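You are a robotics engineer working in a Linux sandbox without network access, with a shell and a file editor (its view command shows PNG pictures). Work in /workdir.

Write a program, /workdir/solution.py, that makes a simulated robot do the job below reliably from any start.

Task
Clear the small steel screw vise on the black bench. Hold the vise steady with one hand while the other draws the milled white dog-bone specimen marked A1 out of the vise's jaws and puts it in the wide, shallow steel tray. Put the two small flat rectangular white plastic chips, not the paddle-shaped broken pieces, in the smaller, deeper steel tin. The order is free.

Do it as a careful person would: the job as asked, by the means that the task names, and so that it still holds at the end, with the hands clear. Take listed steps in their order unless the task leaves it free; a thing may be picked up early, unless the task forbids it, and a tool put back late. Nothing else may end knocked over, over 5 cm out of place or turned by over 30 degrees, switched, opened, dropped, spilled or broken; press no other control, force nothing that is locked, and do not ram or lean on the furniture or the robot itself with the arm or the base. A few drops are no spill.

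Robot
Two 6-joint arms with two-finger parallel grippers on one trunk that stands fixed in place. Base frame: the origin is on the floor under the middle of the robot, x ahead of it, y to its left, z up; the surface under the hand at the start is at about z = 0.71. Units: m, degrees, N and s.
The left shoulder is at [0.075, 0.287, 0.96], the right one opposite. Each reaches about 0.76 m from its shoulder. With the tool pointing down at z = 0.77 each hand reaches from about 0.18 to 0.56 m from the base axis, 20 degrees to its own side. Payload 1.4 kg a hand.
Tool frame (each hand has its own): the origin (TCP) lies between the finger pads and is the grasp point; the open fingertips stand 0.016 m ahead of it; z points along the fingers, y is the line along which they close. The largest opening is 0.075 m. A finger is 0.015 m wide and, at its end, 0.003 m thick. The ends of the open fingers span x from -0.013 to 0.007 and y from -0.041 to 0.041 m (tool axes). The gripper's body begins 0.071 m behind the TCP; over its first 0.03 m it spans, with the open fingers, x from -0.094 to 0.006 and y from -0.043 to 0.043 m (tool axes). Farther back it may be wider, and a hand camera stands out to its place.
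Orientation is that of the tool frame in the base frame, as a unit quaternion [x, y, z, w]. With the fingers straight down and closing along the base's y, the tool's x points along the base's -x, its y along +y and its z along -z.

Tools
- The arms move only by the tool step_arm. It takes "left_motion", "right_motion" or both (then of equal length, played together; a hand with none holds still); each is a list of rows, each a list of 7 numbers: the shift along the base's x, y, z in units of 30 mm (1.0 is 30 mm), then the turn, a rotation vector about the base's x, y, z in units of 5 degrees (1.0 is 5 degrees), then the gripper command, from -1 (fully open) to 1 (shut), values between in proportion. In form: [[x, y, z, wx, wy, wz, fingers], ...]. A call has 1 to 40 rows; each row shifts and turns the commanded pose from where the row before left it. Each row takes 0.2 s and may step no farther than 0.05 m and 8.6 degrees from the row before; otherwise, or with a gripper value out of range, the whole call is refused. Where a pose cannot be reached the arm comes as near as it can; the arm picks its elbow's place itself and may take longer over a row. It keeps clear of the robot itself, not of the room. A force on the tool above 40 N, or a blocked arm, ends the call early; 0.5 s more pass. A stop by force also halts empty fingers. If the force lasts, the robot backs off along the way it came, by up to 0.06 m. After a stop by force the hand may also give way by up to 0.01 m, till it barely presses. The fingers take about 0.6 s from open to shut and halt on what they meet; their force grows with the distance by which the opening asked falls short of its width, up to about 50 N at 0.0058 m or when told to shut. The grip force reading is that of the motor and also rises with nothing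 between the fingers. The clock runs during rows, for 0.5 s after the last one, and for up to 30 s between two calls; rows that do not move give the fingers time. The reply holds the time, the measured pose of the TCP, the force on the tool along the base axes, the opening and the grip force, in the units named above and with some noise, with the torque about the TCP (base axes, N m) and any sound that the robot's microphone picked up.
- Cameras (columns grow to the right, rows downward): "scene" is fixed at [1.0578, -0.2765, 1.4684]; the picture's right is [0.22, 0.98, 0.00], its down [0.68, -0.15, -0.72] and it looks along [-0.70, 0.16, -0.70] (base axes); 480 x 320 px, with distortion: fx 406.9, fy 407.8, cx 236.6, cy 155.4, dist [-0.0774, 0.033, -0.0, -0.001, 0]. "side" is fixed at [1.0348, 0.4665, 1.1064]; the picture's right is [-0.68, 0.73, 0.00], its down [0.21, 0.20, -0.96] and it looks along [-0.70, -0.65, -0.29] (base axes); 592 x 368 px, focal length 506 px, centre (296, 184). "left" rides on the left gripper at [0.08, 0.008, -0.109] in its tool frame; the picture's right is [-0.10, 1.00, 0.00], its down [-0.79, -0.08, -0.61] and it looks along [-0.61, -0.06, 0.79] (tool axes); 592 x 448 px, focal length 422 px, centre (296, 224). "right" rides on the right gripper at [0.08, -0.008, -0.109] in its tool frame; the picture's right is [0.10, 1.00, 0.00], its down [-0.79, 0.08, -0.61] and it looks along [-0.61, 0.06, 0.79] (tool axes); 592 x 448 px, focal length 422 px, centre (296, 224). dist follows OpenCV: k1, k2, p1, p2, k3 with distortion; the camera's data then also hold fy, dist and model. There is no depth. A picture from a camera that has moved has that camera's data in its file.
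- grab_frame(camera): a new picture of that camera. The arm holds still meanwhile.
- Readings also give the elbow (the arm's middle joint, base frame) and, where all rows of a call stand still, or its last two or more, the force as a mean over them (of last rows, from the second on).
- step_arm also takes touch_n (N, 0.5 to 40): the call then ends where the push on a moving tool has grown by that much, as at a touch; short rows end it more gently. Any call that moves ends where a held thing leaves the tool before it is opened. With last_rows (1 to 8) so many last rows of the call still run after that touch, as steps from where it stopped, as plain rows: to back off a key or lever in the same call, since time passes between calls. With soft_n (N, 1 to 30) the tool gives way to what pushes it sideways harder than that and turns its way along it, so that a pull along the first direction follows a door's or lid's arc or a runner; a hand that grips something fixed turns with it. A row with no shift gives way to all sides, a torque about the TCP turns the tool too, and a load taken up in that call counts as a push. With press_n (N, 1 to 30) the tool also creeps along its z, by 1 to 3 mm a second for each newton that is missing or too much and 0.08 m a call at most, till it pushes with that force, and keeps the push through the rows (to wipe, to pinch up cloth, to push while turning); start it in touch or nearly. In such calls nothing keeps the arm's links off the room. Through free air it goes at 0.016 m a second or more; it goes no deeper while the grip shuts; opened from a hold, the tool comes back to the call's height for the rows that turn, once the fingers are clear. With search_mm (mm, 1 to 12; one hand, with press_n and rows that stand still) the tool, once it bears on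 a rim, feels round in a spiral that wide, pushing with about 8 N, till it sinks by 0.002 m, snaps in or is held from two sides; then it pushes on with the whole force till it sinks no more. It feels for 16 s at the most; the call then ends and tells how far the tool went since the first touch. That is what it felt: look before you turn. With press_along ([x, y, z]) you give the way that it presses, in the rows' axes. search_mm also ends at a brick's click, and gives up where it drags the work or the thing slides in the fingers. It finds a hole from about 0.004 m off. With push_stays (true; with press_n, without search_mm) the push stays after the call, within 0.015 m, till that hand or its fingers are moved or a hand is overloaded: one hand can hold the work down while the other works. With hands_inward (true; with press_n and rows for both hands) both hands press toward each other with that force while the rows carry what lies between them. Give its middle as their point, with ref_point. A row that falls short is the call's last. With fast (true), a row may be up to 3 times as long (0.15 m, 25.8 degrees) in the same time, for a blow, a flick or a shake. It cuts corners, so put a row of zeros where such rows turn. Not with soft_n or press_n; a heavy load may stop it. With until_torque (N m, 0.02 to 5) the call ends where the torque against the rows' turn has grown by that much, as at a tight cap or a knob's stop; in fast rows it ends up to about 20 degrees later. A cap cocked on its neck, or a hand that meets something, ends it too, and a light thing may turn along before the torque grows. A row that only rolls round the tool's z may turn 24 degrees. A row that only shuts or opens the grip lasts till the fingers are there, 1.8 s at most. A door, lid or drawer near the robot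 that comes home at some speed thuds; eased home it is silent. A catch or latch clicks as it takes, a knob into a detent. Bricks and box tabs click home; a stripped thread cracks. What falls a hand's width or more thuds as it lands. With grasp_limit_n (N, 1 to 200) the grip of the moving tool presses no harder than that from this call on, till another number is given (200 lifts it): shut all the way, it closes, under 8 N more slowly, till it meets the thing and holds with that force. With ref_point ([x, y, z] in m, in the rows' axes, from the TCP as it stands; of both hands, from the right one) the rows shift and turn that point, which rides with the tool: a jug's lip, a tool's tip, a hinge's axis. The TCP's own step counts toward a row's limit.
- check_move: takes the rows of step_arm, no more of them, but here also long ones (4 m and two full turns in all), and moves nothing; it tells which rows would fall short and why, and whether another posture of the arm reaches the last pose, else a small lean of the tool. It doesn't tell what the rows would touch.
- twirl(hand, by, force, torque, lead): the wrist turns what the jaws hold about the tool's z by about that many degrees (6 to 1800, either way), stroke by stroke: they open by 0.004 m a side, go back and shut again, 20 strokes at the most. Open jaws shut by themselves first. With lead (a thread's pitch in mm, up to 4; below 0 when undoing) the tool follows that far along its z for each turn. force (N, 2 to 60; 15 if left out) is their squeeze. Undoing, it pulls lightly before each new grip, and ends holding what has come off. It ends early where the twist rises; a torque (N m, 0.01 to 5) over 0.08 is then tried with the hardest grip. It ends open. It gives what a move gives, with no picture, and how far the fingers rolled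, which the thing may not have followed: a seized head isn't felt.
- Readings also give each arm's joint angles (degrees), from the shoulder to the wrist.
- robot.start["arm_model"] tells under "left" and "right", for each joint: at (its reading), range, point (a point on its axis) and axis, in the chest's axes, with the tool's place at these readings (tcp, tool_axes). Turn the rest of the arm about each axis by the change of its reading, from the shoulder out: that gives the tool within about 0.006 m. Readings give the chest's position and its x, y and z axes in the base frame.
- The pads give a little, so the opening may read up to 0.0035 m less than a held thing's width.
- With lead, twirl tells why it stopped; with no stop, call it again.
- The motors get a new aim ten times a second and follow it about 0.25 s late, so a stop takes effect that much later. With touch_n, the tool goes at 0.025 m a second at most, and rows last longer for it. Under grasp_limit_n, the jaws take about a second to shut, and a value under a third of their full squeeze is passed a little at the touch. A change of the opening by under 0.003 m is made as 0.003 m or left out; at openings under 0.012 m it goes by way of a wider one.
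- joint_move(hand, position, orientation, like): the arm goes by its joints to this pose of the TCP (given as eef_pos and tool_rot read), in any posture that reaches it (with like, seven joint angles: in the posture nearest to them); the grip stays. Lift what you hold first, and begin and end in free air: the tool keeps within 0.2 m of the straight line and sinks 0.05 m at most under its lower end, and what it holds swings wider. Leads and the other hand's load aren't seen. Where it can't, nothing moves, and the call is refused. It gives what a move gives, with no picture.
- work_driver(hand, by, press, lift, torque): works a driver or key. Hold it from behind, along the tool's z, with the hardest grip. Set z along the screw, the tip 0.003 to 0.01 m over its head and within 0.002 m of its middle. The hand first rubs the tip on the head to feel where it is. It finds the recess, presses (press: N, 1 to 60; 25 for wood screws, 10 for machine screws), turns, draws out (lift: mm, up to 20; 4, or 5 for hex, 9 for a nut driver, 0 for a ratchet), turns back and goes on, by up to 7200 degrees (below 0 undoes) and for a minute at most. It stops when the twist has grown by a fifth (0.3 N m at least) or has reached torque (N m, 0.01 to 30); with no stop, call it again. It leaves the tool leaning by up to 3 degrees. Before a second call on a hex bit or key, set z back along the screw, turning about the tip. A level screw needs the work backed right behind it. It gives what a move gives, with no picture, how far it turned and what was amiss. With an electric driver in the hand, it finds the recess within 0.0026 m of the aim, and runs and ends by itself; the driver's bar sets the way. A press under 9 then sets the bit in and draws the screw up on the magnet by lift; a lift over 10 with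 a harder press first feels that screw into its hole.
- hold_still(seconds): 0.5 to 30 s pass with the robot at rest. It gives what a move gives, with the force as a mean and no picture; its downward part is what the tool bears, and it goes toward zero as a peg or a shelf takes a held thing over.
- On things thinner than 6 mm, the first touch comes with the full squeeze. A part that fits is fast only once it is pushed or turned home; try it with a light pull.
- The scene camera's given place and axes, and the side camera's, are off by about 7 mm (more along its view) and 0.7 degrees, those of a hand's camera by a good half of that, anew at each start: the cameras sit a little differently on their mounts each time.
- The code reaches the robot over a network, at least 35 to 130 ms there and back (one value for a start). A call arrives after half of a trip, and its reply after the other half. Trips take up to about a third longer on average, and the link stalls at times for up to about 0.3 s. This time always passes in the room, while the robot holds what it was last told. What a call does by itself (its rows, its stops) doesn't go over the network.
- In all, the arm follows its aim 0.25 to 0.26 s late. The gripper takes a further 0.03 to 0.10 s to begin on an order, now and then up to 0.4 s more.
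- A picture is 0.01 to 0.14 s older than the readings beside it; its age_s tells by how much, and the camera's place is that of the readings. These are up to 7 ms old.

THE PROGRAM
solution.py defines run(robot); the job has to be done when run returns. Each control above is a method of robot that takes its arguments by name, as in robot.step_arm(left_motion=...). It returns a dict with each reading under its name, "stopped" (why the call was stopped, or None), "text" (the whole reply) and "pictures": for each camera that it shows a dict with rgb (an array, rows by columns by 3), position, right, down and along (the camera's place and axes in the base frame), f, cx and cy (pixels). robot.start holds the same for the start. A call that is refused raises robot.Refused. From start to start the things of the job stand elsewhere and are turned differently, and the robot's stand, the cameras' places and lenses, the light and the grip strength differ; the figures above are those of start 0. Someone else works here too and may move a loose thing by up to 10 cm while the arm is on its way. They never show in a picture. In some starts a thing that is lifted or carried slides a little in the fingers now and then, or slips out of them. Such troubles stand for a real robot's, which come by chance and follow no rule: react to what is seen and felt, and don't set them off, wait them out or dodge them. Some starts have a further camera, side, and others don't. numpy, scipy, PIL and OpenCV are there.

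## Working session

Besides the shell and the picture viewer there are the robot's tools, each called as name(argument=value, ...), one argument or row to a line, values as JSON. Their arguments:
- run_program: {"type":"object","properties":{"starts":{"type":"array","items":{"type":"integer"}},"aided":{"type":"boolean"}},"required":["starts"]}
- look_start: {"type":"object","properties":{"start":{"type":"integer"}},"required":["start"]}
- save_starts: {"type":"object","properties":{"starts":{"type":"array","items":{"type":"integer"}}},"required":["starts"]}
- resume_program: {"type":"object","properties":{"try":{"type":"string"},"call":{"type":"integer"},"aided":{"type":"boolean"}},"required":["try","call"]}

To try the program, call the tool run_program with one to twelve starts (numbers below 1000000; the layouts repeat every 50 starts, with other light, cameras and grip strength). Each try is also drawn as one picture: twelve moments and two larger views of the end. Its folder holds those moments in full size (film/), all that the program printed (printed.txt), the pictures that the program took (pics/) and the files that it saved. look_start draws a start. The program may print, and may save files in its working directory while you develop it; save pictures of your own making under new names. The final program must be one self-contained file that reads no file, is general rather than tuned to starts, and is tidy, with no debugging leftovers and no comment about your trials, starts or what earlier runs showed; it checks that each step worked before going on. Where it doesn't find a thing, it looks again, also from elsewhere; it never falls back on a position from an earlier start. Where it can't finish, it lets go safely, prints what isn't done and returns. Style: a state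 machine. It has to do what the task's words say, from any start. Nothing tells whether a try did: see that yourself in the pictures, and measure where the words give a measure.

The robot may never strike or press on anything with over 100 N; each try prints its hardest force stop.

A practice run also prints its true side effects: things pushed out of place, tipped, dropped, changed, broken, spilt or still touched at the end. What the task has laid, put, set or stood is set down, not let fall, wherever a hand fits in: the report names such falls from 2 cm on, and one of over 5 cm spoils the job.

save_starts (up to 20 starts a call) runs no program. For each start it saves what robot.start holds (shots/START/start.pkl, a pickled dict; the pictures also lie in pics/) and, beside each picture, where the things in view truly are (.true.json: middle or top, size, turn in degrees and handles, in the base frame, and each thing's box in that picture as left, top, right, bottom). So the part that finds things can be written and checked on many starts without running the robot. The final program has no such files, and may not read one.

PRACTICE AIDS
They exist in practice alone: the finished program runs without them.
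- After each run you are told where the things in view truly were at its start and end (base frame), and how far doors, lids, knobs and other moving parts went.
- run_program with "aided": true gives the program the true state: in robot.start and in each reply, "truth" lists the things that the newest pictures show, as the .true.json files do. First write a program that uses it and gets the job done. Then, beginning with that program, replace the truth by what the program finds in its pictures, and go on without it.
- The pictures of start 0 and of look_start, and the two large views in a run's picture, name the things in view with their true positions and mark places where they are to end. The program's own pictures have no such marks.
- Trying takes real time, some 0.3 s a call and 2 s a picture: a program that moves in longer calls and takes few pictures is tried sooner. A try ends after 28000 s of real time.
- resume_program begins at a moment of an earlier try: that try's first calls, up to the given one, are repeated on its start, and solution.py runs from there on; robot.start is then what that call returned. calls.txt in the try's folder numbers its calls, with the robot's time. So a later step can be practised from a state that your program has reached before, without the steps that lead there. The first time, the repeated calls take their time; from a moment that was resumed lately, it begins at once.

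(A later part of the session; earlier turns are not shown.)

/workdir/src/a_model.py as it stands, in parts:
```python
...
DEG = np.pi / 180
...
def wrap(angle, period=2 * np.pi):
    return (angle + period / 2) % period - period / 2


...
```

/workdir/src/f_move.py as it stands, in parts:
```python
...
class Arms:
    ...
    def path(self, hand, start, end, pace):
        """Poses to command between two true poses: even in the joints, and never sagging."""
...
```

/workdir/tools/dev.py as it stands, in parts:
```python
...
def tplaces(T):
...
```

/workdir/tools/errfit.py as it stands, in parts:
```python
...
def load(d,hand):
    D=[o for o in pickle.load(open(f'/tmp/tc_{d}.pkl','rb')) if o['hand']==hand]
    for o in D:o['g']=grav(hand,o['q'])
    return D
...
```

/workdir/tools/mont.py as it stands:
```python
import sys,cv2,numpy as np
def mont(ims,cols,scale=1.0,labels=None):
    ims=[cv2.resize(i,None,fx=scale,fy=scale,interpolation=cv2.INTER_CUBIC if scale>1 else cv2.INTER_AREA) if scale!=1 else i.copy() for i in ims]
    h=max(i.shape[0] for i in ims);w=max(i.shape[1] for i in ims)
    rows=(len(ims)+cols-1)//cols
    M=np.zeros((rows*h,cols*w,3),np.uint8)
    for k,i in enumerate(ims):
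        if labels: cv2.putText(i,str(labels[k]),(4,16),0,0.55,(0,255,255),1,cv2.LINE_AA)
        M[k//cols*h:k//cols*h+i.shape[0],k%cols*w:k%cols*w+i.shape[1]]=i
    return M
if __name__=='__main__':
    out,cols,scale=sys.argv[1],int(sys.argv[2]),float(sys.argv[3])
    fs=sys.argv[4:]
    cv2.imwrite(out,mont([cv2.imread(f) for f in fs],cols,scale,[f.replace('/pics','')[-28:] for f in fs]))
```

run_program(
  starts=[3,0,1,2,4,6],
  aided=true,
)

```text
start 3: the program ran to its end; ended at 366 s after 224 calls; force stops 0; side effects: none; picture: runs/020_start3/film.png
truly, at the start (base frame, m): lower grip middle [0.557, 0.047, 0.732], turned -90.0 degrees; dog-bone specimen middle [0.644, 0.049, 0.721], turned -94.0 degrees; steel sample tray middle [0.481, -0.191, 0.727], turned 88.0 degrees; plastic offcut middle [0.598, 0.131, 0.712], turned 61.0 degrees; scrap tin middle [0.451, 0.349, 0.735], turned -24.0 degrees; plastic offcut middle [0.584, 0.179, 0.712], turned -62.0 degrees; lower grip clamp screw middle [0.579, 0.127, 0.74], turned to 480.0 degrees (shut 0.0, open 1320.0); lower grip jaw middle [0.58, 0.062, 0.739], slid to 0.002 (shut 0.0, open 0.006); green buffer plunger middle [0.68, 0.187, 0.764], slid to -0.0 (shut 0.0, open 0.019); red buffer plunger middle [0.688, 0.3, 0.764], slid to -0.0 (shut 0.0, open 0.019); spring buffer middle [0.68, 0.187, 0.73], turned -68.0 degrees; spent specimen piece middle [0.665, 0.125, 0.711], turned -180.0 degrees; blue buffer plunger middle [0.708, 0.247, 0.764], slid to -0.0 (shut 0.0, open 0.019); first strip end middle [0.67, 0.004, 0.711], turned to 0.0 degrees (shut 0.0, open 90.0); medium lab beaker middle [0.71, -0.09, 0.757], turned -80.0 degrees; spring buffer middle [0.688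, 0.3, 0.73], turned -104.0 degrees
truly, at the end (base frame, m): lower grip middle [0.558, 0.047, 0.732], turned -89.0 degrees; dog-bone specimen middle [0.463, -0.202, 0.724], turned -48.0 degrees; steel sample tray middle [0.481, -0.191, 0.727], turned 89.0 degrees; plastic offcut middle [0.463, 0.335, 0.718], turned 144.0 degrees; scrap tin middle [0.451, 0.349, 0.735], turned -23.0 degrees; plastic offcut middle [0.448, 0.35, 0.716], turned 47.0 degrees
truly, parts that move: lower grip clamp screw turns from 0 (shut) to 1320 (open) degrees: 480 at the start, 480 to 480.4 on the way, 480.4 at the end; lower grip jaw slides from 0 (shut) to 6 (open) mm: 2 at the start, 2 to 2 on the way, 2 at the end; green buffer plunger slides from 0 (shut) to 19 (open) mm: -0 at the start, -0 to -0 on the way, -0 at the end; red buffer plunger slides from 0 (shut) to 19 (open) mm: -0 at the start, -0 to -0 on the way, -0 at the end; blue buffer plunger slides from 0 (shut) to 19 (open) mm: -0 at the start, -0 to -0 on the way, -0 at the end; first strip end turns from 0 (shut) to 90 (open) degrees: 0 at the start, 0 to 0 on the way, 0 at the end; third bench drawer slides from 0 (shut) to 370 (open) mm: 0 at the start, 0 to 0 on the way, 0 at the end; second strip end turns from 0 (shut) to 90 (open) degrees: 0 at the start, 0 to 0 on the way, 0 at the end

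start 0: the program ran to its end; ended at 276 s after 162 calls; force stops 0; side effects: none; picture: runs/020_start0/film.png
truly, at the start (base frame, m): lower grip middle [0.557, -0.053, 0.732], turned -90.0 degrees; dog-bone specimen middle [0.644, -0.051, 0.721], turned -94.0 degrees; steel sample tray middle [0.465, -0.401, 0.727], turned 15.0 degrees; plastic offcut middle [0.415, -0.055, 0.712], turned 65.0 degrees; scrap tin middle [0.522, 0.197, 0.735], turned 163.0 degrees; plastic offcut middle [0.43, 0.074, 0.712], turned 125.0 degrees; lower grip jaw middle [0.58, -0.038, 0.739], slid to 0.002 (shut 0.0, open 0.006); lower grip clamp screw middle [0.579, 0.027, 0.74], turned to 480.0 degrees (shut 0.0, open 1320.0); medium lab beaker middle [0.71, -0.19, 0.757], turned -80.0 degrees; first strip end middle [0.67, -0.096, 0.711], turned to 0.0 degrees (shut 0.0, open 90.0); marker pen middle [0.671, -0.403, 0.719], turned -176.0 degrees; aluminium strip middle [0.67, -0.046, 0.711], turned -90.0 degrees; second strip end middle [0.701, -0.081, 0.711], turned to 0.0 degrees (shut 0.0, open 90.0); specimen half middle [0.694, -0.055, 0.722], turned -94.0 degrees; small lab beaker middle [0.761, -0.279, 0.748], turned -120.0 degrees
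truly, at the end (base frame, m): lower grip middle [0.557, -0.053, 0.732], turned -90.0 degrees; dog-bone specimen middle [0.442, -0.394, 0.724], turned -104.0 degrees; steel sample tray middle [0.465, -0.401, 0.727], turned 15.0 degrees; plastic offcut middle [0.501, 0.204, 0.716], turned -119.0 degrees; scrap tin middle [0.522, 0.197, 0.735], turned 163.0 degrees; plastic offcut middle [0.524, 0.199, 0.716], turned -118.0 degrees; specimen half middle [0.491, -0.406, 0.724], turned -104.0 degrees; small hex key middle [0.452, 0.734, 0.712], turned -95.0 degrees; small spanner jaw middle [0.486, 0.687, 0.714], slid to -0.0 (shut 0.0, open 0.012)
truly, parts that move: lower grip jaw slides from 0 (shut) to 6 (open) mm: 2 at the start, 2 to 2 on the way, 2 at the end; lower grip clamp screw turns from 0 (shut) to 1320 (open) degrees: 480 at the start, 480 to 480.1 on the way, 480.1 at the end; first strip end turns from 0 (shut) to 90 (open) degrees: 0 at the start, 0 to 0 on the way, 0 at the end; second strip end turns from 0 (shut) to 90 (open) degrees: 0 at the start, 0 to 0 on the way, -0 at the end; red buffer plunger slides from 0 (shut) to 19 (open) mm: -0 at the start, -0 to -0 on the way, -0 at the end; green buffer plunger slides from 0 (shut) to 19 (open) mm: -0 at the start, -0 to -0 on the way, -0 at the end; blue buffer plunger slides from 0 (shut) to 19 (open) mm: -0 at the start, -0 to -0 on the way, -0 at the end; stirrer plate heat dial turns from 270 (shut) to 0 (open) degrees: 270 at the start, 270 to 270 on the way, 270 at the end

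start 1: the program ran to its end; ended at 271 s after 164 calls; force stops 0; side effects: none; picture: runs/020_start1/film.png
truly, at the start (base frame, m): lower grip middle [0.507, -0.003, 0.732], turned -90.0 degrees; dog-bone specimen middle [0.594, -0.001, 0.721], turned -94.0 degrees; steel sample tray middle [0.469, -0.177, 0.727], turned 149.0 degrees; plastic offcut middle [0.383, 0.119, 0.712], turned 120.0 degrees; scrap tin middle [0.478, 0.285, 0.735], turned 146.0 degrees; plastic offcut middle [0.58, 0.075, 0.712], turned -95.0 degrees; lower grip jaw middle [0.53, 0.012, 0.739], slid to 0.002 (shut 0.0, open 0.006); lower grip clamp screw middle [0.529, 0.077, 0.74], turned to 480.0 degrees (shut 0.0, open 1320.0); first strip end middle [0.62, -0.046, 0.711], turned to 0.0 degrees (shut 0.0, open 90.0); red buffer plunger middle [0.638, 0.25, 0.764], slid to -0.0 (shut 0.0, open 0.019); green buffer plunger middle [0.63, 0.137, 0.764], slid to -0.0 (shut 0.0, open 0.019); aluminium strip middle [0.62, 0.004, 0.711], turned -90.0 degrees; medium lab beaker middle [0.66, -0.14, 0.757], turned -80.0 degrees; blue buffer plunger middle [0.658, 0.197, 0.764], slid to -0.0 (shut 0.0, open 0.019); specimen half middle [0.644, -0.005, 0.722], turned -94.0 degrees; spring buffer middle [0.638, 0.25, 0.73], turned -104.0 degrees
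truly, at the end (base frame, m): lower grip middle [0.507, -0.003, 0.732], turned -90.0 degrees; dog-bone specimen middle [0.447, -0.184, 0.724], turned -76.0 degrees; steel sample tray middle [0.469, -0.177, 0.727], turned 149.0 degrees; plastic offcut middle [0.479, 0.285, 0.716], turned -131.0 degrees; scrap tin middle [0.478, 0.285, 0.735], turned 146.0 degrees; plastic offcut middle [0.496, 0.28, 0.719], turned -42.0 degrees; emergency stop button middle [0.514, 0.771, 0.855], slid to -0.0 (shut 0.0, open 0.006)
truly, parts that move: lower grip jaw slides from 0 (shut) to 6 (open) mm: 2 at the start, 2 to 2 on the way, 2 at the end; lower grip clamp screw turns from 0 (shut) to 1320 (open) degrees: 480 at the start, 479.9 to 480 on the way, 479.9 at the end; first strip end turns from 0 (shut) to 90 (open) degrees: 0 at the start, 0 to 0 on the way, 0 at the end; red buffer plunger slides from 0 (shut) to 19 (open) mm: -0 at the start, -0 to -0 on the way, -0 at the end; green buffer plunger slides from 0 (shut) to 19 (open) mm: -0 at the start, -0 to -0 on the way, -0 at the end; blue buffer plunger slides from 0 (shut) to 19 (open) mm: -0 at the start, -0 to -0 on the way, -0 at the end; second strip end turns from 0 (shut) to 90 (open) degrees: 0 at the start, 0 to 0 on the way, 0 at the end; small spanner jaw slides from 0 (shut) to 12 (open) mm: -0 at the start, -0 to -0 on the way, -0 at the end

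start 2: the program ran to its end; ended at 281 s after 167 calls; force stops 0; side effects: none; picture: runs/020_start2/film.png
truly, at the start (base frame, m): lower grip middle [0.557, -0.003, 0.732], turned -90.0 degrees; dog-bone specimen middle [0.644, -0.001, 0.721], turned -94.0 degrees; steel sample tray middle [0.457, -0.261, 0.727], turned -130.0 degrees; plastic offcut middle [0.463, -0.009, 0.712], turned -76.0 degrees; scrap tin middle [0.538, 0.317, 0.735], turned -16.0 degrees; plastic offcut middle [0.591, 0.116, 0.712], turned 19.0 degrees; lower grip jaw middle [0.58, 0.012, 0.739], slid to 0.002 (shut 0.0, open 0.006); lower grip clamp screw middle [0.579, 0.077, 0.74], turned to 480.0 degrees (shut 0.0, open 1320.0); medium lab beaker middle [0.71, -0.14, 0.757], turned -80.0 degrees; first strip end middle [0.67, -0.046, 0.711], turned to 0.0 degrees (shut 0.0, open 90.0); aluminium strip middle [0.67, 0.004, 0.711], turned -90.0 degrees; marker pen middle [0.671, -0.353, 0.719], turned -176.0 degrees; second strip end middle [0.701, -0.031, 0.711], turned to 0.0 degrees (shut 0.0, open 90.0); specimen half middle [0.694, -0.005, 0.722], turned -94.0 degrees; green buffer plunger middle [0.68, 0.137, 0.764], slid to -0.0 (shut 0.0, open 0.019)
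truly, at the end (base frame, m): lower grip middle [0.558, -0.002, 0.732], turned -92.0 degrees; dog-bone specimen middle [0.434, -0.262, 0.724], turned -83.0 degrees; steel sample tray middle [0.457, -0.261, 0.727], turned -130.0 degrees; plastic offcut middle [0.536, 0.317, 0.716], turned 62.0 degrees; scrap tin middle [0.538, 0.317, 0.735], turned -16.0 degrees; plastic offcut middle [0.516, 0.312, 0.719], turned -27.0 degrees; small spanner jaw middle [0.486, 0.737, 0.714], slid to -0.0 (shut 0.0, open 0.012); small hex key middle [0.452, 0.784, 0.712], turned -95.0 degrees
truly, parts that move: lower grip jaw slides from 0 (shut) to 6 (open) mm: 2 at the start, 2 to 2 on the way, 2 at the end; lower grip clamp screw turns from 0 (shut) to 1320 (open) degrees: 480 at the start, 479.9 to 480 on the way, 479.9 at the end; first strip end turns from 0 (shut) to 90 (open) degrees: 0 at the start, 0 to 0 on the way, 0 at the end; second strip end turns from 0 (shut) to 90 (open) degrees: 0 at the start, 0 to 0 on the way, 0 at the end; green buffer plunger slides from 0 (shut) to 19 (open) mm: -0 at the start, -0 to -0 on the way, -0 at the end; small spanner jaw slides from 0 (shut) to 12 (open) mm: -0 at the start, -0 to -0 on the way, -0 at the end; red buffer plunger slides from 0 (shut) to 19 (open) mm: -0 at the start, -0 to -0 on the way, -0 at the end; blue buffer plunger slides from 0 (shut) to 19 (open) mm: -0 at the start, -0 to -0 on the way, -0 at the end

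start 4: the program ran to its end; ended at 279 s after 161 calls; force stops 0; side effects: none; picture: runs/020_start4/film.png
truly, at the start (base frame, m): lower grip middle [0.507, -0.003, 0.732], turned -90.0 degrees; dog-bone specimen middle [0.594, -0.001, 0.721], turned -94.0 degrees; steel sample tray middle [0.498, -0.199, 0.727], turned -98.0 degrees; plastic offcut middle [0.454, 0.081, 0.712], turned 0.0 degrees; scrap tin middle [0.424, 0.295, 0.735], turned 6.0 degrees; plastic offcut middle [0.382, 0.129, 0.712], turned -149.0 degrees; lower grip clamp screw middle [0.529, 0.077, 0.74], turned to 480.0 degrees (shut 0.0, open 1320.0); red buffer plunger middle [0.638, 0.25, 0.764], slid to -0.0 (shut 0.0, open 0.019); green buffer plunger middle [0.63, 0.137, 0.764], slid to -0.0 (shut 0.0, open 0.019); lower grip jaw middle [0.53, 0.012, 0.739], slid to 0.002 (shut 0.0, open 0.006); blue buffer plunger middle [0.658, 0.197, 0.764], slid to -0.0 (shut 0.0, open 0.019); spring buffer middle [0.638, 0.25, 0.73], turned -104.0 degrees; spring buffer middle [0.63, 0.137, 0.73], turned -68.0 degrees; spring buffer middle [0.658, 0.197, 0.73], turned -81.0 degrees; spent specimen piece middle [0.615, 0.075, 0.711], turned -180.0 degrees; upper platen middle [0.662, 0.345, 0.731], turned -90.0 degrees
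truly, at the end (base frame, m): lower grip middle [0.506, -0.003, 0.732], turned -90.0 degrees; dog-bone specimen middle [0.476, -0.21, 0.724], turned -54.0 degrees; steel sample tray middle [0.498, -0.199, 0.727], turned -98.0 degrees; plastic offcut middle [0.423, 0.294, 0.716], turned -74.0 degrees; scrap tin middle [0.424, 0.295, 0.735], turned 6.0 degrees; plastic offcut middle [0.402, 0.291, 0.716], turned 117.0 degrees; emergency stop knob middle [0.507, 0.771, 0.855], turned to -0.0 degrees (shut 0.0, open 45.0); small spanner middle [0.441, 0.801, 0.714], turned -86.0 degrees
truly, parts that move: lower grip clamp screw turns from 0 (shut) to 1320 (open) degrees: 480 at the start, 479.6 to 480 on the way, 479.6 at the end; red buffer plunger slides from 0 (shut) to 19 (open) mm: -0 at the start, -0 to -0 on the way, -0 at the end; green buffer plunger slides from 0 (shut) to 19 (open) mm: -0 at the start, -0 to -0 on the way, -0 at the end; lower grip jaw slides from 0 (shut) to 6 (open) mm: 2 at the start, 2 to 2 on the way, 2 at the end; blue buffer plunger slides from 0 (shut) to 19 (open) mm: -0 at the start, -0 to -0 on the way, -0 at the end; first strip end turns from 0 (shut) to 90 (open) degrees: 0 at the start, 0 to 0 on the way, 0 at the end; second strip end turns from 0 (shut) to 90 (open) degrees: 0 at the start, 0 to 0 on the way, 0 at the end; emergency stop knob turns from 0 (shut) to 45 (open) degrees: -0 at the start, -0 to -0 on the way, -0 at the end

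start 6: the program ran to its end; ended at 267 s after 162 calls; force stops 0; side effects: none; picture: runs/020_start6/film.png
truly, at the start (base frame, m): lower grip middle [0.507, -0.003, 0.732], turned -90.0 degrees; dog-bone specimen middle [0.594, -0.001, 0.721], turned -94.0 degrees; steel sample tray middle [0.465, -0.198, 0.727], turned 100.0 degrees; plastic offcut middle [0.436, -0.012, 0.712], turned 2.0 degrees; scrap tin middle [0.543, 0.335, 0.735], turned 3.0 degrees; plastic offcut middle [0.542, 0.19, 0.712], turned 168.0 degrees; lower grip jaw middle [0.53, 0.012, 0.739], slid to 0.002 (shut 0.0, open 0.006); lower grip clamp screw middle [0.529, 0.077, 0.74], turned to 480.0 degrees (shut 0.0, open 1320.0); first strip end middle [0.62, -0.046, 0.711], turned to 0.0 degrees (shut 0.0, open 90.0); medium lab beaker middle [0.66, -0.14, 0.757], turned -80.0 degrees; aluminium strip middle [0.62, 0.004, 0.711], turned -90.0 degrees; green buffer plunger middle [0.63, 0.137, 0.764], slid to -0.0 (shut 0.0, open 0.019); specimen half middle [0.644, -0.005, 0.722], turned -94.0 degrees; second strip end middle [0.651, -0.031, 0.711], turned to 0.0 degrees (shut 0.0, open 90.0); red buffer plunger middle [0.638, 0.25, 0.764], slid to -0.0 (shut 0.0, open 0.019); spent specimen piece middle [0.615, 0.075, 0.711], turned 180.0 degrees
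truly, at the end (base frame, m): lower grip middle [0.507, -0.002, 0.732], turned -90.0 degrees; dog-bone specimen middle [0.447, -0.211, 0.724], turned -37.0 degrees; steel sample tray middle [0.465, -0.198, 0.727], turned 100.0 degrees; plastic offcut middle [0.527, 0.333, 0.716], turned 75.0 degrees; scrap tin middle [0.543, 0.335, 0.735], turned 3.0 degrees; plastic offcut middle [0.547, 0.334, 0.716], turned -107.0 degrees; small spanner jaw middle [0.436, 0.737, 0.714], slid to -0.0 (shut 0.0, open 0.012); small hex key middle [0.402, 0.784, 0.712], turned -95.0 degrees; emergency stop knob middle [0.508, 0.771, 0.855], turned to -0.0 degrees (shut 0.0, open 45.0); small spanner middle [0.441, 0.801, 0.714], turned -86.0 degrees
truly, parts that move: lower grip jaw slides from 0 (shut) to 6 (open) mm: 2 at the start, 2 to 2 on the way, 2 at the end; lower grip clamp screw turns from 0 (shut) to 1320 (open) degrees: 480 at the start, 480 to 480 on the way, 480 at the end; first strip end turns from 0 (shut) to 90 (open) degrees: 0 at the start, 0 to 0 on the way, 0 at the end; green buffer plunger slides from 0 (shut) to 19 (open) mm: -0 at the start, -0 to -0 on the way, -0 at the end; second strip end turns from 0 (shut) to 90 (open) degrees: 0 at the start, 0 to 0 on the way, 0 at the end; red buffer plunger slides from 0 (shut) to 19 (open) mm: -0 at the start, -0 to -0 on the way, -0 at the end; emergency stop knob turns from 0 (shut) to 45 (open) degrees: -0 at the start, -0 to -0 on the way, -0 at the end; small spanner jaw slides from 0 (shut) to 12 (open) mm: -0 at the start, -0 to -0 on the way, -0 at the end
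```

run_program(
  starts=[7,8,9,10,11,12,13,14],
  aided=true,
)

```text
start 7: the program ran to its end; ended at 297 s after 172 calls; force stops 0; side effects: none; picture: runs/021_start7/film.png
truly, at the start (base frame, m): lower grip middle [0.557, -0.053, 0.732], turned -90.0 degrees; dog-bone specimen middle [0.644, -0.051, 0.721], turned -94.0 degrees; steel sample tray middle [0.508, -0.33, 0.727], turned -58.0 degrees; plastic offcut middle [0.392, 0.136, 0.712], turned -96.0 degrees; scrap tin middle [0.436, 0.271, 0.735], turned -98.0 degrees; plastic offcut middle [0.463, 0.046, 0.712], turned -73.0 degrees; lower grip clamp screw middle [0.579, 0.027, 0.74], turned to 480.0 degrees (shut 0.0, open 1320.0); lower grip jaw middle [0.58, -0.038, 0.739], slid to 0.002 (shut 0.0, open 0.006); green buffer plunger middle [0.68, 0.087, 0.764], slid to -0.0 (shut 0.0, open 0.019); red buffer plunger middle [0.688, 0.2, 0.764], slid to -0.0 (shut 0.0, open 0.019); spring buffer middle [0.68, 0.087, 0.73], turned -68.0 degrees; blue buffer plunger middle [0.708, 0.147, 0.764], slid to -0.0 (shut 0.0, open 0.019); spent specimen piece middle [0.665, 0.025, 0.711], turned 180.0 degrees; spring buffer middle [0.688, 0.2, 0.73], turned -104.0 degrees
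truly, at the end (base frame, m): lower grip middle [0.557, -0.053, 0.732], turned -90.0 degrees; dog-bone specimen middle [0.481, -0.323, 0.724], turned -101.0 degrees; steel sample tray middle [0.508, -0.33, 0.727], turned -58.0 degrees; plastic offcut middle [0.443, 0.29, 0.716], turned -20.0 degrees; scrap tin middle [0.436, 0.271, 0.735], turned -98.0 degrees; plastic offcut middle [0.437, 0.265, 0.716], turned -13.0 degrees; emergency stop knob middle [0.558, 0.721, 0.855], turned to -0.0 degrees (shut 0.0, open 45.0); small spanner middle [0.491, 0.751, 0.714], turned -86.0 degrees
truly, parts that move: lower grip clamp screw turns from 0 (shut) to 1320 (open) degrees: 480 at the start, 480 to 480 on the way, 480 at the end; lower grip jaw slides from 0 (shut) to 6 (open) mm: 2 at the start, 2 to 2 on the way, 2 at the end; green buffer plunger slides from 0 (shut) to 19 (open) mm: -0 at the start, -0 to -0 on the way, -0 at the end; red buffer plunger slides from 0 (shut) to 19 (open) mm: -0 at the start, -0 to -0 on the way, -0 at the end; blue buffer plunger slides from 0 (shut) to 19 (open) mm: -0 at the start, -0 to -0 on the way, -0 at the end; emergency stop knob turns from 0 (shut) to 45 (open) degrees: -0 at the start, -0 to -0 on the way, -0 at the end; small spanner jaw slides from 0 (shut) to 12 (open) mm: -0 at the start, -0 to -0 on the way, -0 at the end; small spanner thumb screw turns from 0 (shut) to 1440 (open) degrees: 0 at the start, 0 to 0 on the way, 0 at the end

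start 8: the program ran to its end; ended at 271 s after 159 calls; force stops 0; side effects: none; picture: runs/021_start8/film.png
truly, at the start (base frame, m): lower grip middle [0.557, 0.047, 0.732], turned -90.0 degrees; dog-bone specimen middle [0.644, 0.049, 0.721], turned -94.0 degrees; steel sample tray middle [0.48, -0.272, 0.727], turned 92.0 degrees; plastic offcut middle [0.603, 0.188, 0.712], turned -106.0 degrees; scrap tin middle [0.44, 0.236, 0.735], turned -3.0 degrees; plastic offcut middle [0.483, 0.059, 0.712], turned -124.0 degrees; lower grip clamp screw middle [0.579, 0.127, 0.74], turned to 480.0 degrees (shut 0.0, open 1320.0); lower grip jaw middle [0.58, 0.062, 0.739], slid to 0.002 (shut 0.0, open 0.006); green buffer plunger middle [0.68, 0.187, 0.764], slid to -0.0 (shut 0.0, open 0.019); spring buffer middle [0.68, 0.187, 0.73], turned -68.0 degrees; spent specimen piece middle [0.665, 0.125, 0.711], turned -180.0 degrees; red buffer plunger middle [0.688, 0.3, 0.764], slid to -0.0 (shut 0.0, open 0.019); blue buffer plunger middle [0.708, 0.247, 0.764], slid to -0.0 (shut 0.0, open 0.019); aluminium strip middle [0.67, 0.054, 0.711], turned -90.0 degrees; spring buffer middle [0.688, 0.3, 0.73], turned -104.0 degrees; spent specimen piece middle [0.7, 0.135, 0.711], turned 5.0 degrees
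truly, at the end (base frame, m): lower grip middle [0.557, 0.048, 0.732], turned -90.0 degrees; dog-bone specimen middle [0.461, -0.281, 0.724], turned -46.0 degrees; steel sample tray middle [0.48, -0.272, 0.727], turned 92.0 degrees; plastic offcut middle [0.421, 0.235, 0.718], turned -172.0 degrees; scrap tin middle [0.44, 0.236, 0.735], turned -3.0 degrees; plastic offcut middle [0.443, 0.233, 0.716], turned -84.0 degrees
truly, parts that move: lower grip clamp screw turns from 0 (shut) to 1320 (open) degrees: 480 at the start, 480 to 480.1 on the way, 480.1 at the end; lower grip jaw slides from 0 (shut) to 6 (open) mm: 2 at the start, 2 to 2 on the way, 2 at the end; green buffer plunger slides from 0 (shut) to 19 (open) mm: -0 at the start, -0 to -0 on the way, -0 at the end; red buffer plunger slides from 0 (shut) to 19 (open) mm: -0 at the start, -0 to -0 on the way, -0 at the end; blue buffer plunger slides from 0 (shut) to 19 (open) mm: -0 at the start, -0 to -0 on the way, -0 at the end; first strip end turns from 0 (shut) to 90 (open) degrees: 0 at the start, 0 to 0 on the way, 0 at the end; second strip end turns from 0 (shut) to 90 (open) degrees: 0 at the start, 0 to 0 on the way, 0 at the end; stirrer plate heat dial turns from 270 (shut) to 0 (open) degrees: 270 at the start, 270 to 270 on the way, 270 at the end

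start 9: the program ran to its end; ended at 297 s after 174 calls; force stops 0; side effects: lower grip was pushed out of place; picture: runs/021_start9/film.png
truly, at the start (base frame, m): lower grip middle [0.557, -0.003, 0.732], turned -90.0 degrees; dog-bone specimen middle [0.644, -0.001, 0.721], turned -94.0 degrees; steel sample tray middle [0.482, -0.257, 0.727], turned -45.0 degrees; plastic offcut middle [0.482, 0.081, 0.712], turned 87.0 degrees; scrap tin middle [0.573, 0.289, 0.735], turned 55.0 degrees; plastic offcut middle [0.46, 0.167, 0.712], turned 138.0 degrees; lower grip clamp screw middle [0.579, 0.077, 0.74], turned to 480.0 degrees (shut 0.0, open 1320.0); lower grip jaw middle [0.58, 0.012, 0.739], slid to 0.002 (shut 0.0, open 0.006); green buffer plunger middle [0.68, 0.137, 0.764], slid to -0.0 (shut 0.0, open 0.019); first strip end middle [0.67, -0.046, 0.711], turned to 0.0 degrees (shut 0.0, open 90.0); spring buffer middle [0.68, 0.137, 0.73], turned -68.0 degrees; spent specimen piece middle [0.665, 0.075, 0.711], turned -180.0 degrees; aluminium strip middle [0.67, 0.004, 0.711], turned -90.0 degrees; medium lab beaker middle [0.71, -0.14, 0.757], turned -80.0 degrees; red buffer plunger middle [0.688, 0.25, 0.764], slid to -0.0 (shut 0.0, open 0.019); blue buffer plunger middle [0.708, 0.197, 0.764], slid to -0.0 (shut 0.0, open 0.019)
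truly, at the end (base frame, m): lower grip middle [0.575, -0.056, 0.732], turned -67.0 degrees; dog-bone specimen middle [0.46, -0.219, 0.715], turned 84.0 degrees; steel sample tray middle [0.482, -0.257, 0.727], turned -45.0 degrees; plastic offcut middle [0.587, 0.305, 0.716], turned 135.0 degrees; scrap tin middle [0.573, 0.289, 0.735], turned 55.0 degrees; plastic offcut middle [0.566, 0.283, 0.716], turned 149.0 degrees
truly, parts that move: lower grip clamp screw turns from 0 (shut) to 1320 (open) degrees: 480 at the start, 480 to 480.2 on the way, 480.2 at the end; lower grip jaw slides from 0 (shut) to 6 (open) mm: 2 at the start, 2 to 2 on the way, 2 at the end; green buffer plunger slides from 0 (shut) to 19 (open) mm: -0 at the start, -0 to -0 on the way, -0 at the end; first strip end turns from 0 (shut) to 90 (open) degrees: 0 at the start, 0 to 0 on the way, 0 at the end; red buffer plunger slides from 0 (shut) to 19 (open) mm: -0 at the start, -0 to -0 on the way, -0 at the end; blue buffer plunger slides from 0 (shut) to 19 (open) mm: -0 at the start, -0 to -0 on the way, -0 at the end; small spanner jaw slides from 0 (shut) to 12 (open) mm: -0 at the start, -0 to -0 on the way, -0 at the end; enter key slides from 0 (shut) to 1 (open) mm: -0 at the start, -0 to -0 on the way, -0 at the end
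Setback: the left hand has no way to the vise.

start 10: the program ran to its end; ended at 310 s after 168 calls; force stops 0; side effects: lower grip was pushed out of place; picture: runs/021_start10/film.png
truly, at the start (base frame, m): lower grip middle [0.507, -0.003, 0.732], turned -90.0 degrees; dog-bone specimen middle [0.594, -0.001, 0.721], turned -94.0 degrees; steel sample tray middle [0.445, -0.373, 0.727], turned -6.0 degrees; plastic offcut middle [0.422, 0.141, 0.712], turned -26.0 degrees; scrap tin middle [0.462, 0.243, 0.735], turned -70.0 degrees; plastic offcut middle [0.45, 0.096, 0.712], turned -129.0 degrees; lower grip clamp screw middle [0.529, 0.077, 0.74], turned to 480.0 degrees (shut 0.0, open 1320.0); lower grip jaw middle [0.53, 0.012, 0.739], slid to 0.002 (shut 0.0, open 0.006); green buffer plunger middle [0.63, 0.137, 0.764], slid to -0.0 (shut 0.0, open 0.019); red buffer plunger middle [0.638, 0.25, 0.764], slid to -0.0 (shut 0.0, open 0.019); spring buffer middle [0.63, 0.137, 0.73], turned -68.0 degrees; blue buffer plunger middle [0.658, 0.197, 0.764], slid to -0.0 (shut 0.0, open 0.019); spent specimen piece middle [0.615, 0.075, 0.711], turned 180.0 degrees; spring buffer middle [0.638, 0.25, 0.73], turned -104.0 degrees; spring buffer middle [0.658, 0.197, 0.73], turned -81.0 degrees; spent specimen piece middle [0.65, 0.085, 0.711], turned 5.0 degrees
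truly, at the end (base frame, m): lower grip middle [0.51, 0.057, 0.732], turned -106.0 degrees; dog-bone specimen middle [0.417, -0.366, 0.724], turned -99.0 degrees; steel sample tray middle [0.445, -0.373, 0.727], turned -6.0 degrees; plastic offcut middle [0.463, 0.223, 0.72], turned 124.0 degrees; scrap tin middle [0.462, 0.243, 0.735], turned -70.0 degrees; plastic offcut middle [0.458, 0.24, 0.716], turned -81.0 degrees; specimen half middle [0.466, -0.373, 0.724], turned -99.0 degrees; emergency stop knob middle [0.508, 0.771, 0.855], turned to -0.0 degrees (shut 0.0, open 45.0); small spanner middle [0.441, 0.801, 0.714], turned -86.0 degrees
truly, parts that move: lower grip clamp screw turns from 0 (shut) to 1320 (open) degrees: 480 at the start, 479.9 to 480 on the way, 479.9 at the end; lower grip jaw slides from 0 (shut) to 6 (open) mm: 2 at the start, 2 to 2 on the way, 2 at the end; green buffer plunger slides from 0 (shut) to 19 (open) mm: -0 at the start, -0 to -0 on the way, -0 at the end; red buffer plunger slides from 0 (shut) to 19 (open) mm: -0 at the start, -0 to -0 on the way, -0 at the end; blue buffer plunger slides from 0 (shut) to 19 (open) mm: -0 at the start, -0 to -0 on the way, -0 at the end; first strip end turns from 0 (shut) to 90 (open) degrees: 0 at the start, 0 to 0 on the way, 0 at the end; emergency stop knob turns from 0 (shut) to 45 (open) degrees: -0 at the start, -0 to -0 on the way, -0 at the end; second strip end turns from 0 (shut) to 90 (open) degrees: 0 at the start, 0 to 0 on the way, 0 at the end

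start 11: the program ran to its end; ended at 309 s after 164 calls; force stops 0; side effects: none; picture: runs/021_start11/film.png
truly, at the start (base frame, m): lower grip middle [0.557, -0.003, 0.732], turned -90.0 degrees; dog-bone specimen middle [0.644, -0.001, 0.721], turned -94.0 degrees; steel sample tray middle [0.498, -0.213, 0.727], turned 97.0 degrees; plastic offcut middle [0.466, 0.093, 0.712], turned 73.0 degrees; scrap tin middle [0.475, 0.287, 0.735], turned 174.0 degrees; plastic offcut middle [0.477, 0.214, 0.712], turned 66.0 degrees; lower grip clamp screw middle [0.579, 0.077, 0.74], turned to 480.0 degrees (shut 0.0, open 1320.0); lower grip jaw middle [0.58, 0.012, 0.739], slid to 0.002 (shut 0.0, open 0.006); green buffer plunger middle [0.68, 0.137, 0.764], slid to -0.0 (shut 0.0, open 0.019); red buffer plunger middle [0.688, 0.25, 0.764], slid to -0.0 (shut 0.0, open 0.019); spring buffer middle [0.68, 0.137, 0.73], turned -68.0 degrees; blue buffer plunger middle [0.708, 0.197, 0.764], slid to -0.0 (shut 0.0, open 0.019); spent specimen piece middle [0.665, 0.075, 0.711], turned 180.0 degrees; spring buffer middle [0.688, 0.25, 0.73], turned -104.0 degrees; spring buffer middle [0.708, 0.197, 0.73], turned -81.0 degrees; spent specimen piece middle [0.7, 0.085, 0.711], turned 5.0 degrees
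truly, at the end (base frame, m): lower grip middle [0.558, -0.003, 0.732], turned -88.0 degrees; dog-bone specimen middle [0.479, -0.224, 0.724], turned -40.0 degrees; steel sample tray middle [0.498, -0.213, 0.727], turned 97.0 degrees; plastic offcut middle [0.482, 0.284, 0.716], turned -105.0 degrees; scrap tin middle [0.475, 0.287, 0.735], turned 174.0 degrees; plastic offcut middle [0.454, 0.288, 0.716], turned -115.0 degrees; small hex key middle [0.452, 0.784, 0.712], turned -95.0 degrees
truly, parts that move: lower grip clamp screw turns from 0 (shut) to 1320 (open) degrees: 480 at the start, 480 to 480 on the way, 480 at the end; lower grip jaw slides from 0 (shut) to 6 (open) mm: 2 at the start, 2 to 2 on the way, 2 at the end; green buffer plunger slides from 0 (shut) to 19 (open) mm: -0 at the start, -0 to -0 on the way, -0 at the end; red buffer plunger slides from 0 (shut) to 19 (open) mm: -0 at the start, -0 to -0 on the way, -0 at the end; blue buffer plunger slides from 0 (shut) to 19 (open) mm: -0 at the start, -0 to -0 on the way, -0 at the end; small spanner jaw slides from 0 (shut) to 12 (open) mm: -0 at the start, -0 to -0 on the way, -0 at the end; first strip end turns from 0 (shut) to 90 (open) degrees: 0 at the start, 0 to 0 on the way, 0 at the end; second strip end turns from 0 (shut) to 90 (open) degrees: 0 at the start, 0 to 0 on the way, 0 at the end

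start 12: the program ran to its end; ended at 266 s after 159 calls; force stops 0; side effects: none; picture: runs/021_start12/film.png
truly, at the start (base frame, m): lower grip middle [0.507, -0.003, 0.732], turned -90.0 degrees; dog-bone specimen middle [0.594, -0.001, 0.721], turned -94.0 degrees; steel sample tray middle [0.449, -0.228, 0.727], turned -51.0 degrees; plastic offcut middle [0.528, 0.159, 0.712], turned -39.0 degrees; scrap tin middle [0.404, 0.212, 0.735], turned -82.0 degrees; plastic offcut middle [0.489, 0.104, 0.712], turned 118.0 degrees; lower grip clamp screw middle [0.529, 0.077, 0.74], turned to 480.0 degrees (shut 0.0, open 1320.0); lower grip jaw middle [0.53, 0.012, 0.739], slid to 0.002 (shut 0.0, open 0.006); green buffer plunger middle [0.63, 0.137, 0.764], slid to -0.0 (shut 0.0, open 0.019); red buffer plunger middle [0.638, 0.25, 0.764], slid to -0.0 (shut 0.0, open 0.019); blue buffer plunger middle [0.658, 0.197, 0.764], slid to -0.0 (shut 0.0, open 0.019); spring buffer middle [0.63, 0.137, 0.73], turned -68.0 degrees; spring buffer middle [0.638, 0.25, 0.73], turned -104.0 degrees; spent specimen piece middle [0.615, 0.075, 0.711], turned 180.0 degrees; spring buffer middle [0.658, 0.197, 0.73], turned -81.0 degrees; spent specimen piece middle [0.65, 0.085, 0.711], turned 5.0 degrees
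truly, at the end (base frame, m): lower grip middle [0.507, -0.003, 0.732], turned -92.0 degrees; dog-bone specimen middle [0.431, -0.232, 0.724], turned -95.0 degrees; steel sample tray middle [0.449, -0.228, 0.727], turned -51.0 degrees; plastic offcut middle [0.399, 0.213, 0.716], turned -2.0 degrees; scrap tin middle [0.404, 0.212, 0.735], turned -82.0 degrees; plastic offcut middle [0.412, 0.189, 0.716], turned -176.0 degrees; small spanner middle [0.441, 0.801, 0.714], turned -86.0 degrees
truly, parts that move: lower grip clamp screw turns from 0 (shut) to 1320 (open) degrees: 480 at the start, 480 to 480.1 on the way, 480.1 at the end; lower grip jaw slides from 0 (shut) to 6 (open) mm: 2 at the start, 2 to 2 on the way, 2 at the end; green buffer plunger slides from 0 (shut) to 19 (open) mm: -0 at the start, -0 to -0 on the way, -0 at the end; red buffer plunger slides from 0 (shut) to 19 (open) mm: -0 at the start, -0 to -0 on the way, -0 at the end; blue buffer plunger slides from 0 (shut) to 19 (open) mm: -0 at the start, -0 to -0 on the way, -0 at the end; first strip end turns from 0 (shut) to 90 (open) degrees: 0 at the start, 0 to 0 on the way, 0 at the end; small spanner jaw slides from 0 (shut) to 12 (open) mm: -0 at the start, -0 to -0 on the way, -0 at the end; third bench drawer slides from 0 (shut) to 370 (open) mm: 0 at the start, 0 to 0 on the way, 0 at the end

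start 13: the program ran to its end; ended at 268 s after 157 calls; force stops 0; side effects: none; picture: runs/021_start13/film.png
truly, at the start (base frame, m): lower grip middle [0.557, -0.003, 0.732], turned -90.0 degrees; dog-bone specimen middle [0.644, -0.001, 0.721], turned -94.0 degrees; steel sample tray middle [0.526, -0.291, 0.727], turned -97.0 degrees; plastic offcut middle [0.397, 0.04, 0.712], turned 49.0 degrees; scrap tin middle [0.519, 0.243, 0.735], turned -75.0 degrees; plastic offcut middle [0.529, 0.113, 0.712], turned -126.0 degrees; lower grip clamp screw middle [0.579, 0.077, 0.74], turned to 480.0 degrees (shut 0.0, open 1320.0); lower grip jaw middle [0.58, 0.012, 0.739], slid to 0.002 (shut 0.0, open 0.006); green buffer plunger middle [0.68, 0.137, 0.764], slid to -0.0 (shut 0.0, open 0.019); spent specimen piece middle [0.665, 0.075, 0.711], turned -180.0 degrees; spring buffer middle [0.68, 0.137, 0.73], turned -68.0 degrees; first strip end middle [0.67, -0.046, 0.711], turned to 0.0 degrees (shut 0.0, open 90.0); aluminium strip middle [0.67, 0.004, 0.711], turned -90.0 degrees; medium lab beaker middle [0.71, -0.14, 0.757], turned -80.0 degrees; red buffer plunger middle [0.688, 0.25, 0.764], slid to -0.0 (shut 0.0, open 0.019); blue buffer plunger middle [0.708, 0.197, 0.764], slid to -0.0 (shut 0.0, open 0.019)
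truly, at the end (base frame, m): lower grip middle [0.557, -0.003, 0.732], turned -88.0 degrees; dog-bone specimen middle [0.506, -0.31, 0.724], turned -55.0 degrees; steel sample tray middle [0.526, -0.291, 0.727], turned -97.0 degrees; plastic offcut middle [0.515, 0.238, 0.716], turned 5.0 degrees; scrap tin middle [0.519, 0.243, 0.735], turned -75.0 degrees; plastic offcut middle [0.52, 0.263, 0.716], turned -168.0 degrees
truly, parts that move: lower grip clamp screw turns from 0 (shut) to 1320 (open) degrees: 480 at the start, 480 to 480.1 on the way, 480 at the end; lower grip jaw slides from 0 (shut) to 6 (open) mm: 2 at the start, 2 to 2 on the way, 2 at the end; green buffer plunger slides from 0 (shut) to 19 (open) mm: -0 at the start, -0 to -0 on the way, -0 at the end; first strip end turns from 0 (shut) to 90 (open) degrees: 0 at the start, 0 to 0 on the way, 0 at the end; red buffer plunger slides from 0 (shut) to 19 (open) mm: -0 at the start, -0 to -0 on the way, -0 at the end; blue buffer plunger slides from 0 (shut) to 19 (open) mm: -0 at the start, -0 to -0 on the way, -0 at the end; small spanner jaw slides from 0 (shut) to 12 (open) mm: -0 at the start, -0 to -0 on the way, -0 at the end; second strip end turns from 0 (shut) to 90 (open) degrees: 0 at the start, 0 to 0 on the way, 0 at the end

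start 14: the program ran to its end; ended at 276 s after 163 calls; force stops 0; side effects: none; picture: runs/021_start14/film.png
truly, at the start (base frame, m): lower grip middle [0.557, -0.003, 0.732], turned -90.0 degrees; dog-bone specimen middle [0.644, -0.001, 0.721], turned -94.0 degrees; steel sample tray middle [0.572, -0.352, 0.727], turned -89.0 degrees; plastic offcut middle [0.458, 0.012, 0.712], turned -97.0 degrees; scrap tin middle [0.476, 0.226, 0.735], turned -123.0 degrees; plastic offcut middle [0.65, 0.195, 0.712], turned 162.0 degrees; lower grip clamp screw middle [0.579, 0.077, 0.74], turned to 480.0 degrees (shut 0.0, open 1320.0); lower grip jaw middle [0.58, 0.012, 0.739], slid to 0.002 (shut 0.0, open 0.006); green buffer plunger middle [0.68, 0.137, 0.764], slid to -0.0 (shut 0.0, open 0.019)
truly, at the end (base frame, m): lower grip middle [0.557, -0.003, 0.732], turned -90.0 degrees; dog-bone specimen middle [0.553, -0.345, 0.724], turned -131.0 degrees; steel sample tray middle [0.572, -0.352, 0.727], turned -89.0 degrees; plastic offcut middle [0.475, 0.227, 0.716], turned -26.0 degrees; scrap tin middle [0.476, 0.226, 0.735], turned -123.0 degrees; plastic offcut middle [0.468, 0.206, 0.716], turned 136.0 degrees
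truly, parts that move: lower grip clamp screw turns from 0 (shut) to 1320 (open) degrees: 480 at the start, 479.9 to 480 on the way, 479.9 at the end; lower grip jaw slides from 0 (shut) to 6 (open) mm: 2 at the start, 2 to 2 on the way, 2 at the end; green buffer plunger slides from 0 (shut) to 19 (open) mm: -0 at the start, -0 to -0 on the way, -0 at the end; small spanner jaw slides from 0 (shut) to 12 (open) mm: -0 at the start, -0 to -0 on the way, -0 at the end; red buffer plunger slides from 0 (shut) to 19 (open) mm: -0 at the start, -0 to -0 on the way, -0 at the end; blue buffer plunger slides from 0 (shut) to 19 (open) mm: -0 at the start, -0 to -0 on the way, -0 at the end; third bench drawer slides from 0 (shut) to 370 (open) mm: 0 at the start, 0 to 0 on the way, 0 at the end; first strip end turns from 0 (shut) to 90 (open) degrees: 0 at the start, 0 to 0 on the way, 0 at the end
```

```bash
cd /workdir; python3 tools/sum.py '021_start9' '021_start10'; cat > tools/vtrack.py <<'EOF'
# when did the true vise pose change between logged pictures
exec(open('/workdir/tools/dev.py').read())
import os
for d in sorted(sum([glob.glob('/workdir/runs/'+p) for p in sys.argv[1:]],[])):
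    if not os.path.exists(d+'/log.pkl'):continue
    LOG=pickle.load(open(d+'/log.pkl','rb'));last={};out=''
    for i,L in enumerate(LOG):
        for k,p in tplaces(L[3]):
            if k in('vise','tin','tray'):
                if k in last and (np.hypot(*(p-last[k][0])[:2])>.006):out+=f' | {k} pic{last[k][1]}(#{last[k][2]})->pic{i}(#{L[4]}) {np.round((p-last[k][0])[:2]*1e3)} {wrap(p[2]-last[k][0][2])/DEG:.0f}deg'
                last[k]=(p,i,L[4])
    print(d.split('/')[-1],out)
EOF
python3 tools/vtrack.py '020*' '021*' '016*'
```

```text
021_start9 p3Ln p4Ln p5Ln p6Lnc p8Lv p9Lv p10Lv p11Lv p13Rt p14Rv13t p15Rnvt p16Rt4 p17Rn7c8v6c p18Rnvcs p19Rvcs 
  hold_vise specr#38 p20Lcs5 p21Lv57cs !!the left hand has no way to the vise!! 
  hold_vise specl#47 p22Rv (545 -72 36.4 y22 l20 t47) s1.3/1.3/1.1 w26 o46 c2.1 sp148 d(1 1 1) w26.1 g20 
  take specl#61 p23Lvs (631 2 23.4 y-9 l-14 t40) s1.3/1.2/1.1 w2 o21 c1.3 sp23 d(-2 -1 -3) w1.5 g22 put specl#77 p24Lt5 
  take chipl#99 p25Lc (462 166 16.0 y-43 l0 t-0) s1.3/1.2/1.1 w18 o38 c0.0 sp71 d(1 -1 -2) w17.1 g19 put chipl#121 p26Ln4v10 
  take chipl#137 p27Lv6c6 (485 80 16.0 y-93 l0 t-1) s1.2/1.1/1.2 w18 o38 c0.1 sp35 d(1 -1 0) w17.1 g19 put chipl#155 p28Ln5v6 
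  finish chipl#173
021_start10 CALFAIL CALFAIL p5Lncc p6Lncc p7Ln p8Ln4c5c5v p9Lv10 p10Lcv4 p11Lvts p12Rt16s46 p13Rc4ts6 p14Rt5 p15Rv20s22cc p16Rn17vscc p17Rvsc 
  hold_vise specr#36 p18Lv57s4 p19Lvs (486 59 37.0 y-19 l-18 t43) s1.3/1.2/1.0 w26 o46 c1.3 sp186 d(2 -1 1) w26.4 g18 
  take specr#56 p20Rs (588 -17 22.8 y0 l4 t33) s1.6/1.3/1.2 w2 o22 c0.6 sp27 d(1 0 -3) w1.5 g21 put specr#72 p21Rt 
  take chipl#94 p22Lvc (459 87 16.2 y-43 l0 t13) s1.1/1.1/1.0 w30 o50 c0.4 sp94 d(1 0 2) w29.1 g17 put chipl#114 p23Ln5 
  take chipl#131 p24Lc7 (433 131 16.0 y-118 l0 t-2) s1.2/1.2/1.1 w30 o50 c0.5 sp91 d(1 0 1) w29.1 g18 put chipl#150 p25Ln4 
  finish chipl#167
016_start21 
016_start23 
016_start25 
016_start3  | vise pic102(#320)->pic103(#324) [-38. -40.] -7deg
020_start0 
020_start1 
020_start2 
020_start3 
020_start4 
020_start6 
021_start10  | vise pic17(#36)->pic18(#41) [ 3. 60.] -17deg
021_start11 
021_start12 
021_start13 
021_start14 
021_start7 
021_start8 
021_start9  | vise pic19(#38)->pic20(#43) [ 18. -53.] 22deg
```

```bash
cd /workdir; sed -n '/ #38 /,/ #47 /p' runs/021_start9/dev.txt | cut -c1-190 | head -40; echo; sed -n '/PIC 17 /,/PIC 19 /p' runs/021_start10/dev.txt | cut -c1-190; python3 tools/mont.py v/a.png 3 0.9 runs/021_start9/o{19,20,21}.jpg runs/021_start10/o{17,18,19}.jpg
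```

```text
   PIC 19 #38 right -tin -chip 1 vise[561 -5 360]i2e(4 -2 0) -tray chip 2[486 79 87]i3e(4 -2 -0) specimen[673 -5 176]i2e(4 -2 -1)  0.3s
STATE assign None None #38
   PLAN hold left  (582 51 40.7 y91 l-2 t-41) s1.8/1.8/1.5 w30 o49 c3.7 sp23 4.4s
STATE hold_vise specimen right #38
      #39 78s r n25 d[-283.4 -532.5   62.1] -> (171 -521 220.2 y-91 l-0 t1) w75.0 g0 F[ 1. -3.  0.]  
   PLAN hold left  (582 51 40.6 y91 l-3 t-41) s1.8/1.8/1.5 w30 o49 c3.6 sp24 3.7s
      #40 86s l n23 d[ 411.6 -471.7  -87.6] -> (581 51 143.9 y90 l-3 t-40) w48.9 g0 F[-8.  1.  0.]  
      #41 88s l n5 d[  1.4  -0.1 -53.3] -> (583 50 96.0 y91 l-3 t-41) w48.9 g0 F[ 0. -0.  1.]  
      #42 89s l n3 d[-0.7  0.8 -5.4] -> (582 51 86.5 y91 l-2 t-42) w48.9 g0 F[ 1. -1.  2.]  
   PIC 20 #43 left -tin -chip 1 -vise -tray chip 2[485 80 87]i3e(3 -1 -0) specimen[670 -2 176]i5e(1 1 -1)  0.3s
      #44 91s l n3 d[ 0. -0. 20.] -> (576 52 87.7 y91 l0 t-41) w48.9 g0 F[ 0.  0. -3.]  
      #45 92s l n4 d[ 5.8 -1.  40.1] -> (583 51 126.7 y91 l-2 t-42) w48.9 g0 F[-1.  0. -2.]  
      #46 96s l n16 d[-128.1  -67.8   38.4] -> (461 -18 167.6 y8 l-5 t18) w75.0 g0 F[ 2. -1.  0.]  
   PIC 21 #47 left -tin -chip 1 vise[580 -58 382]i57e(5 -2 0) -tray chip 2[487 81 87]i2e(5 -0 0) specimen[669 -2 177]i2e(-0 0 -0)  0.9s

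   PIC 17 #36 right -tin vise[513 -16 357]i2e(6 -13 -3) -tray specimen[624 -21 354]i1e(5 -18 -2) -chip 3 chip 4[461 87 48]i3e(11 -9 -3)  0.5s
STATE assign None None #36
   PLAN hold left  (538 39 44.2 y84 l-4 t-39) s1.8/1.9/1.4 w30 o49 c3.3 sp43 4.6s
STATE hold_vise specimen right #36
      #37 83s r n25 d[-227.  -557.    62.7] -> (172 -523 221.0 y-91 l-0 t1) w75.0 g0 F[ 2. -2.  0.]  
   PLAN hold left  (538 39 44.2 y84 l-4 t-39) s1.8/1.9/1.4 w30 o50 c3.3 sp44 7.7s
      #38 92s l n21 d[ 366.3 -450.9  -97.7] -> (532 41 142.3 y84 l-4 t-38) w50.1 g0 F[-4.  0.  1.]  
      #39 94s l n5 d[  5.9  -2.8 -48.2] -> (539 36 92.8 y84 l-4 t-39) w50.1 g0 F[-5.  1.  2.]  
      #40 95s l n3 d[-1.6  2.   1.5] -> (539 37 89.6 y84 l-4 t-39) w50.1 g0 F[ 3. -1. -1.]  
   PIC 18 #41 left -tin vise[519 42 341]i57e(9 -15 -2) -tray specimen[625 -22 353]i4e(6 -19 -2) -chip 3 -chip 4  0.8s
   PLAN hold left  (486 59 36.9 y-19 l-18 t43) s1.8/1.4/1.1 w26 o46 c3.1 sp186 8.9s
      #42 101s l n3 d[ 0.1 -0.  20. ] -> (536 39 102.5 y85 l-3 t-39) w45.9 g0 F[ 5. -2. -3.]  
      #43 102s l n3 d[ 2.5 -1.6 32.4] -> (539 37 132.6 y84 l-4 t-39) w45.9 g0 F[-0.  0. -2.]  
      #44 106s l n19 d[-55.6  22.8   0.2] -> (488 57 142.2 y-19 l-18 t42) w45.9 g0 F[ 4. -2. -1.]  
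      #45 108s l n5 d[ -1.5   2.4 -55.5] -> (488 59 94.3 y-20 l-18 t44) w45.9 g0 F[2. 1. 1.]  
      #46 109s l n3 d[-1.6  0.4 -7.1] -> (486 61 85.7 y-19 l-18 t43) w45.9 g0 F[-2.  1.  2.]  
   PIC 19 #47 left -tin vise[519 42 341]i0e(9 -15 -2) -tray specimen[625 -21 354]i1e(6 -18 -2) -chip 3 -chip 4  0.2s
```

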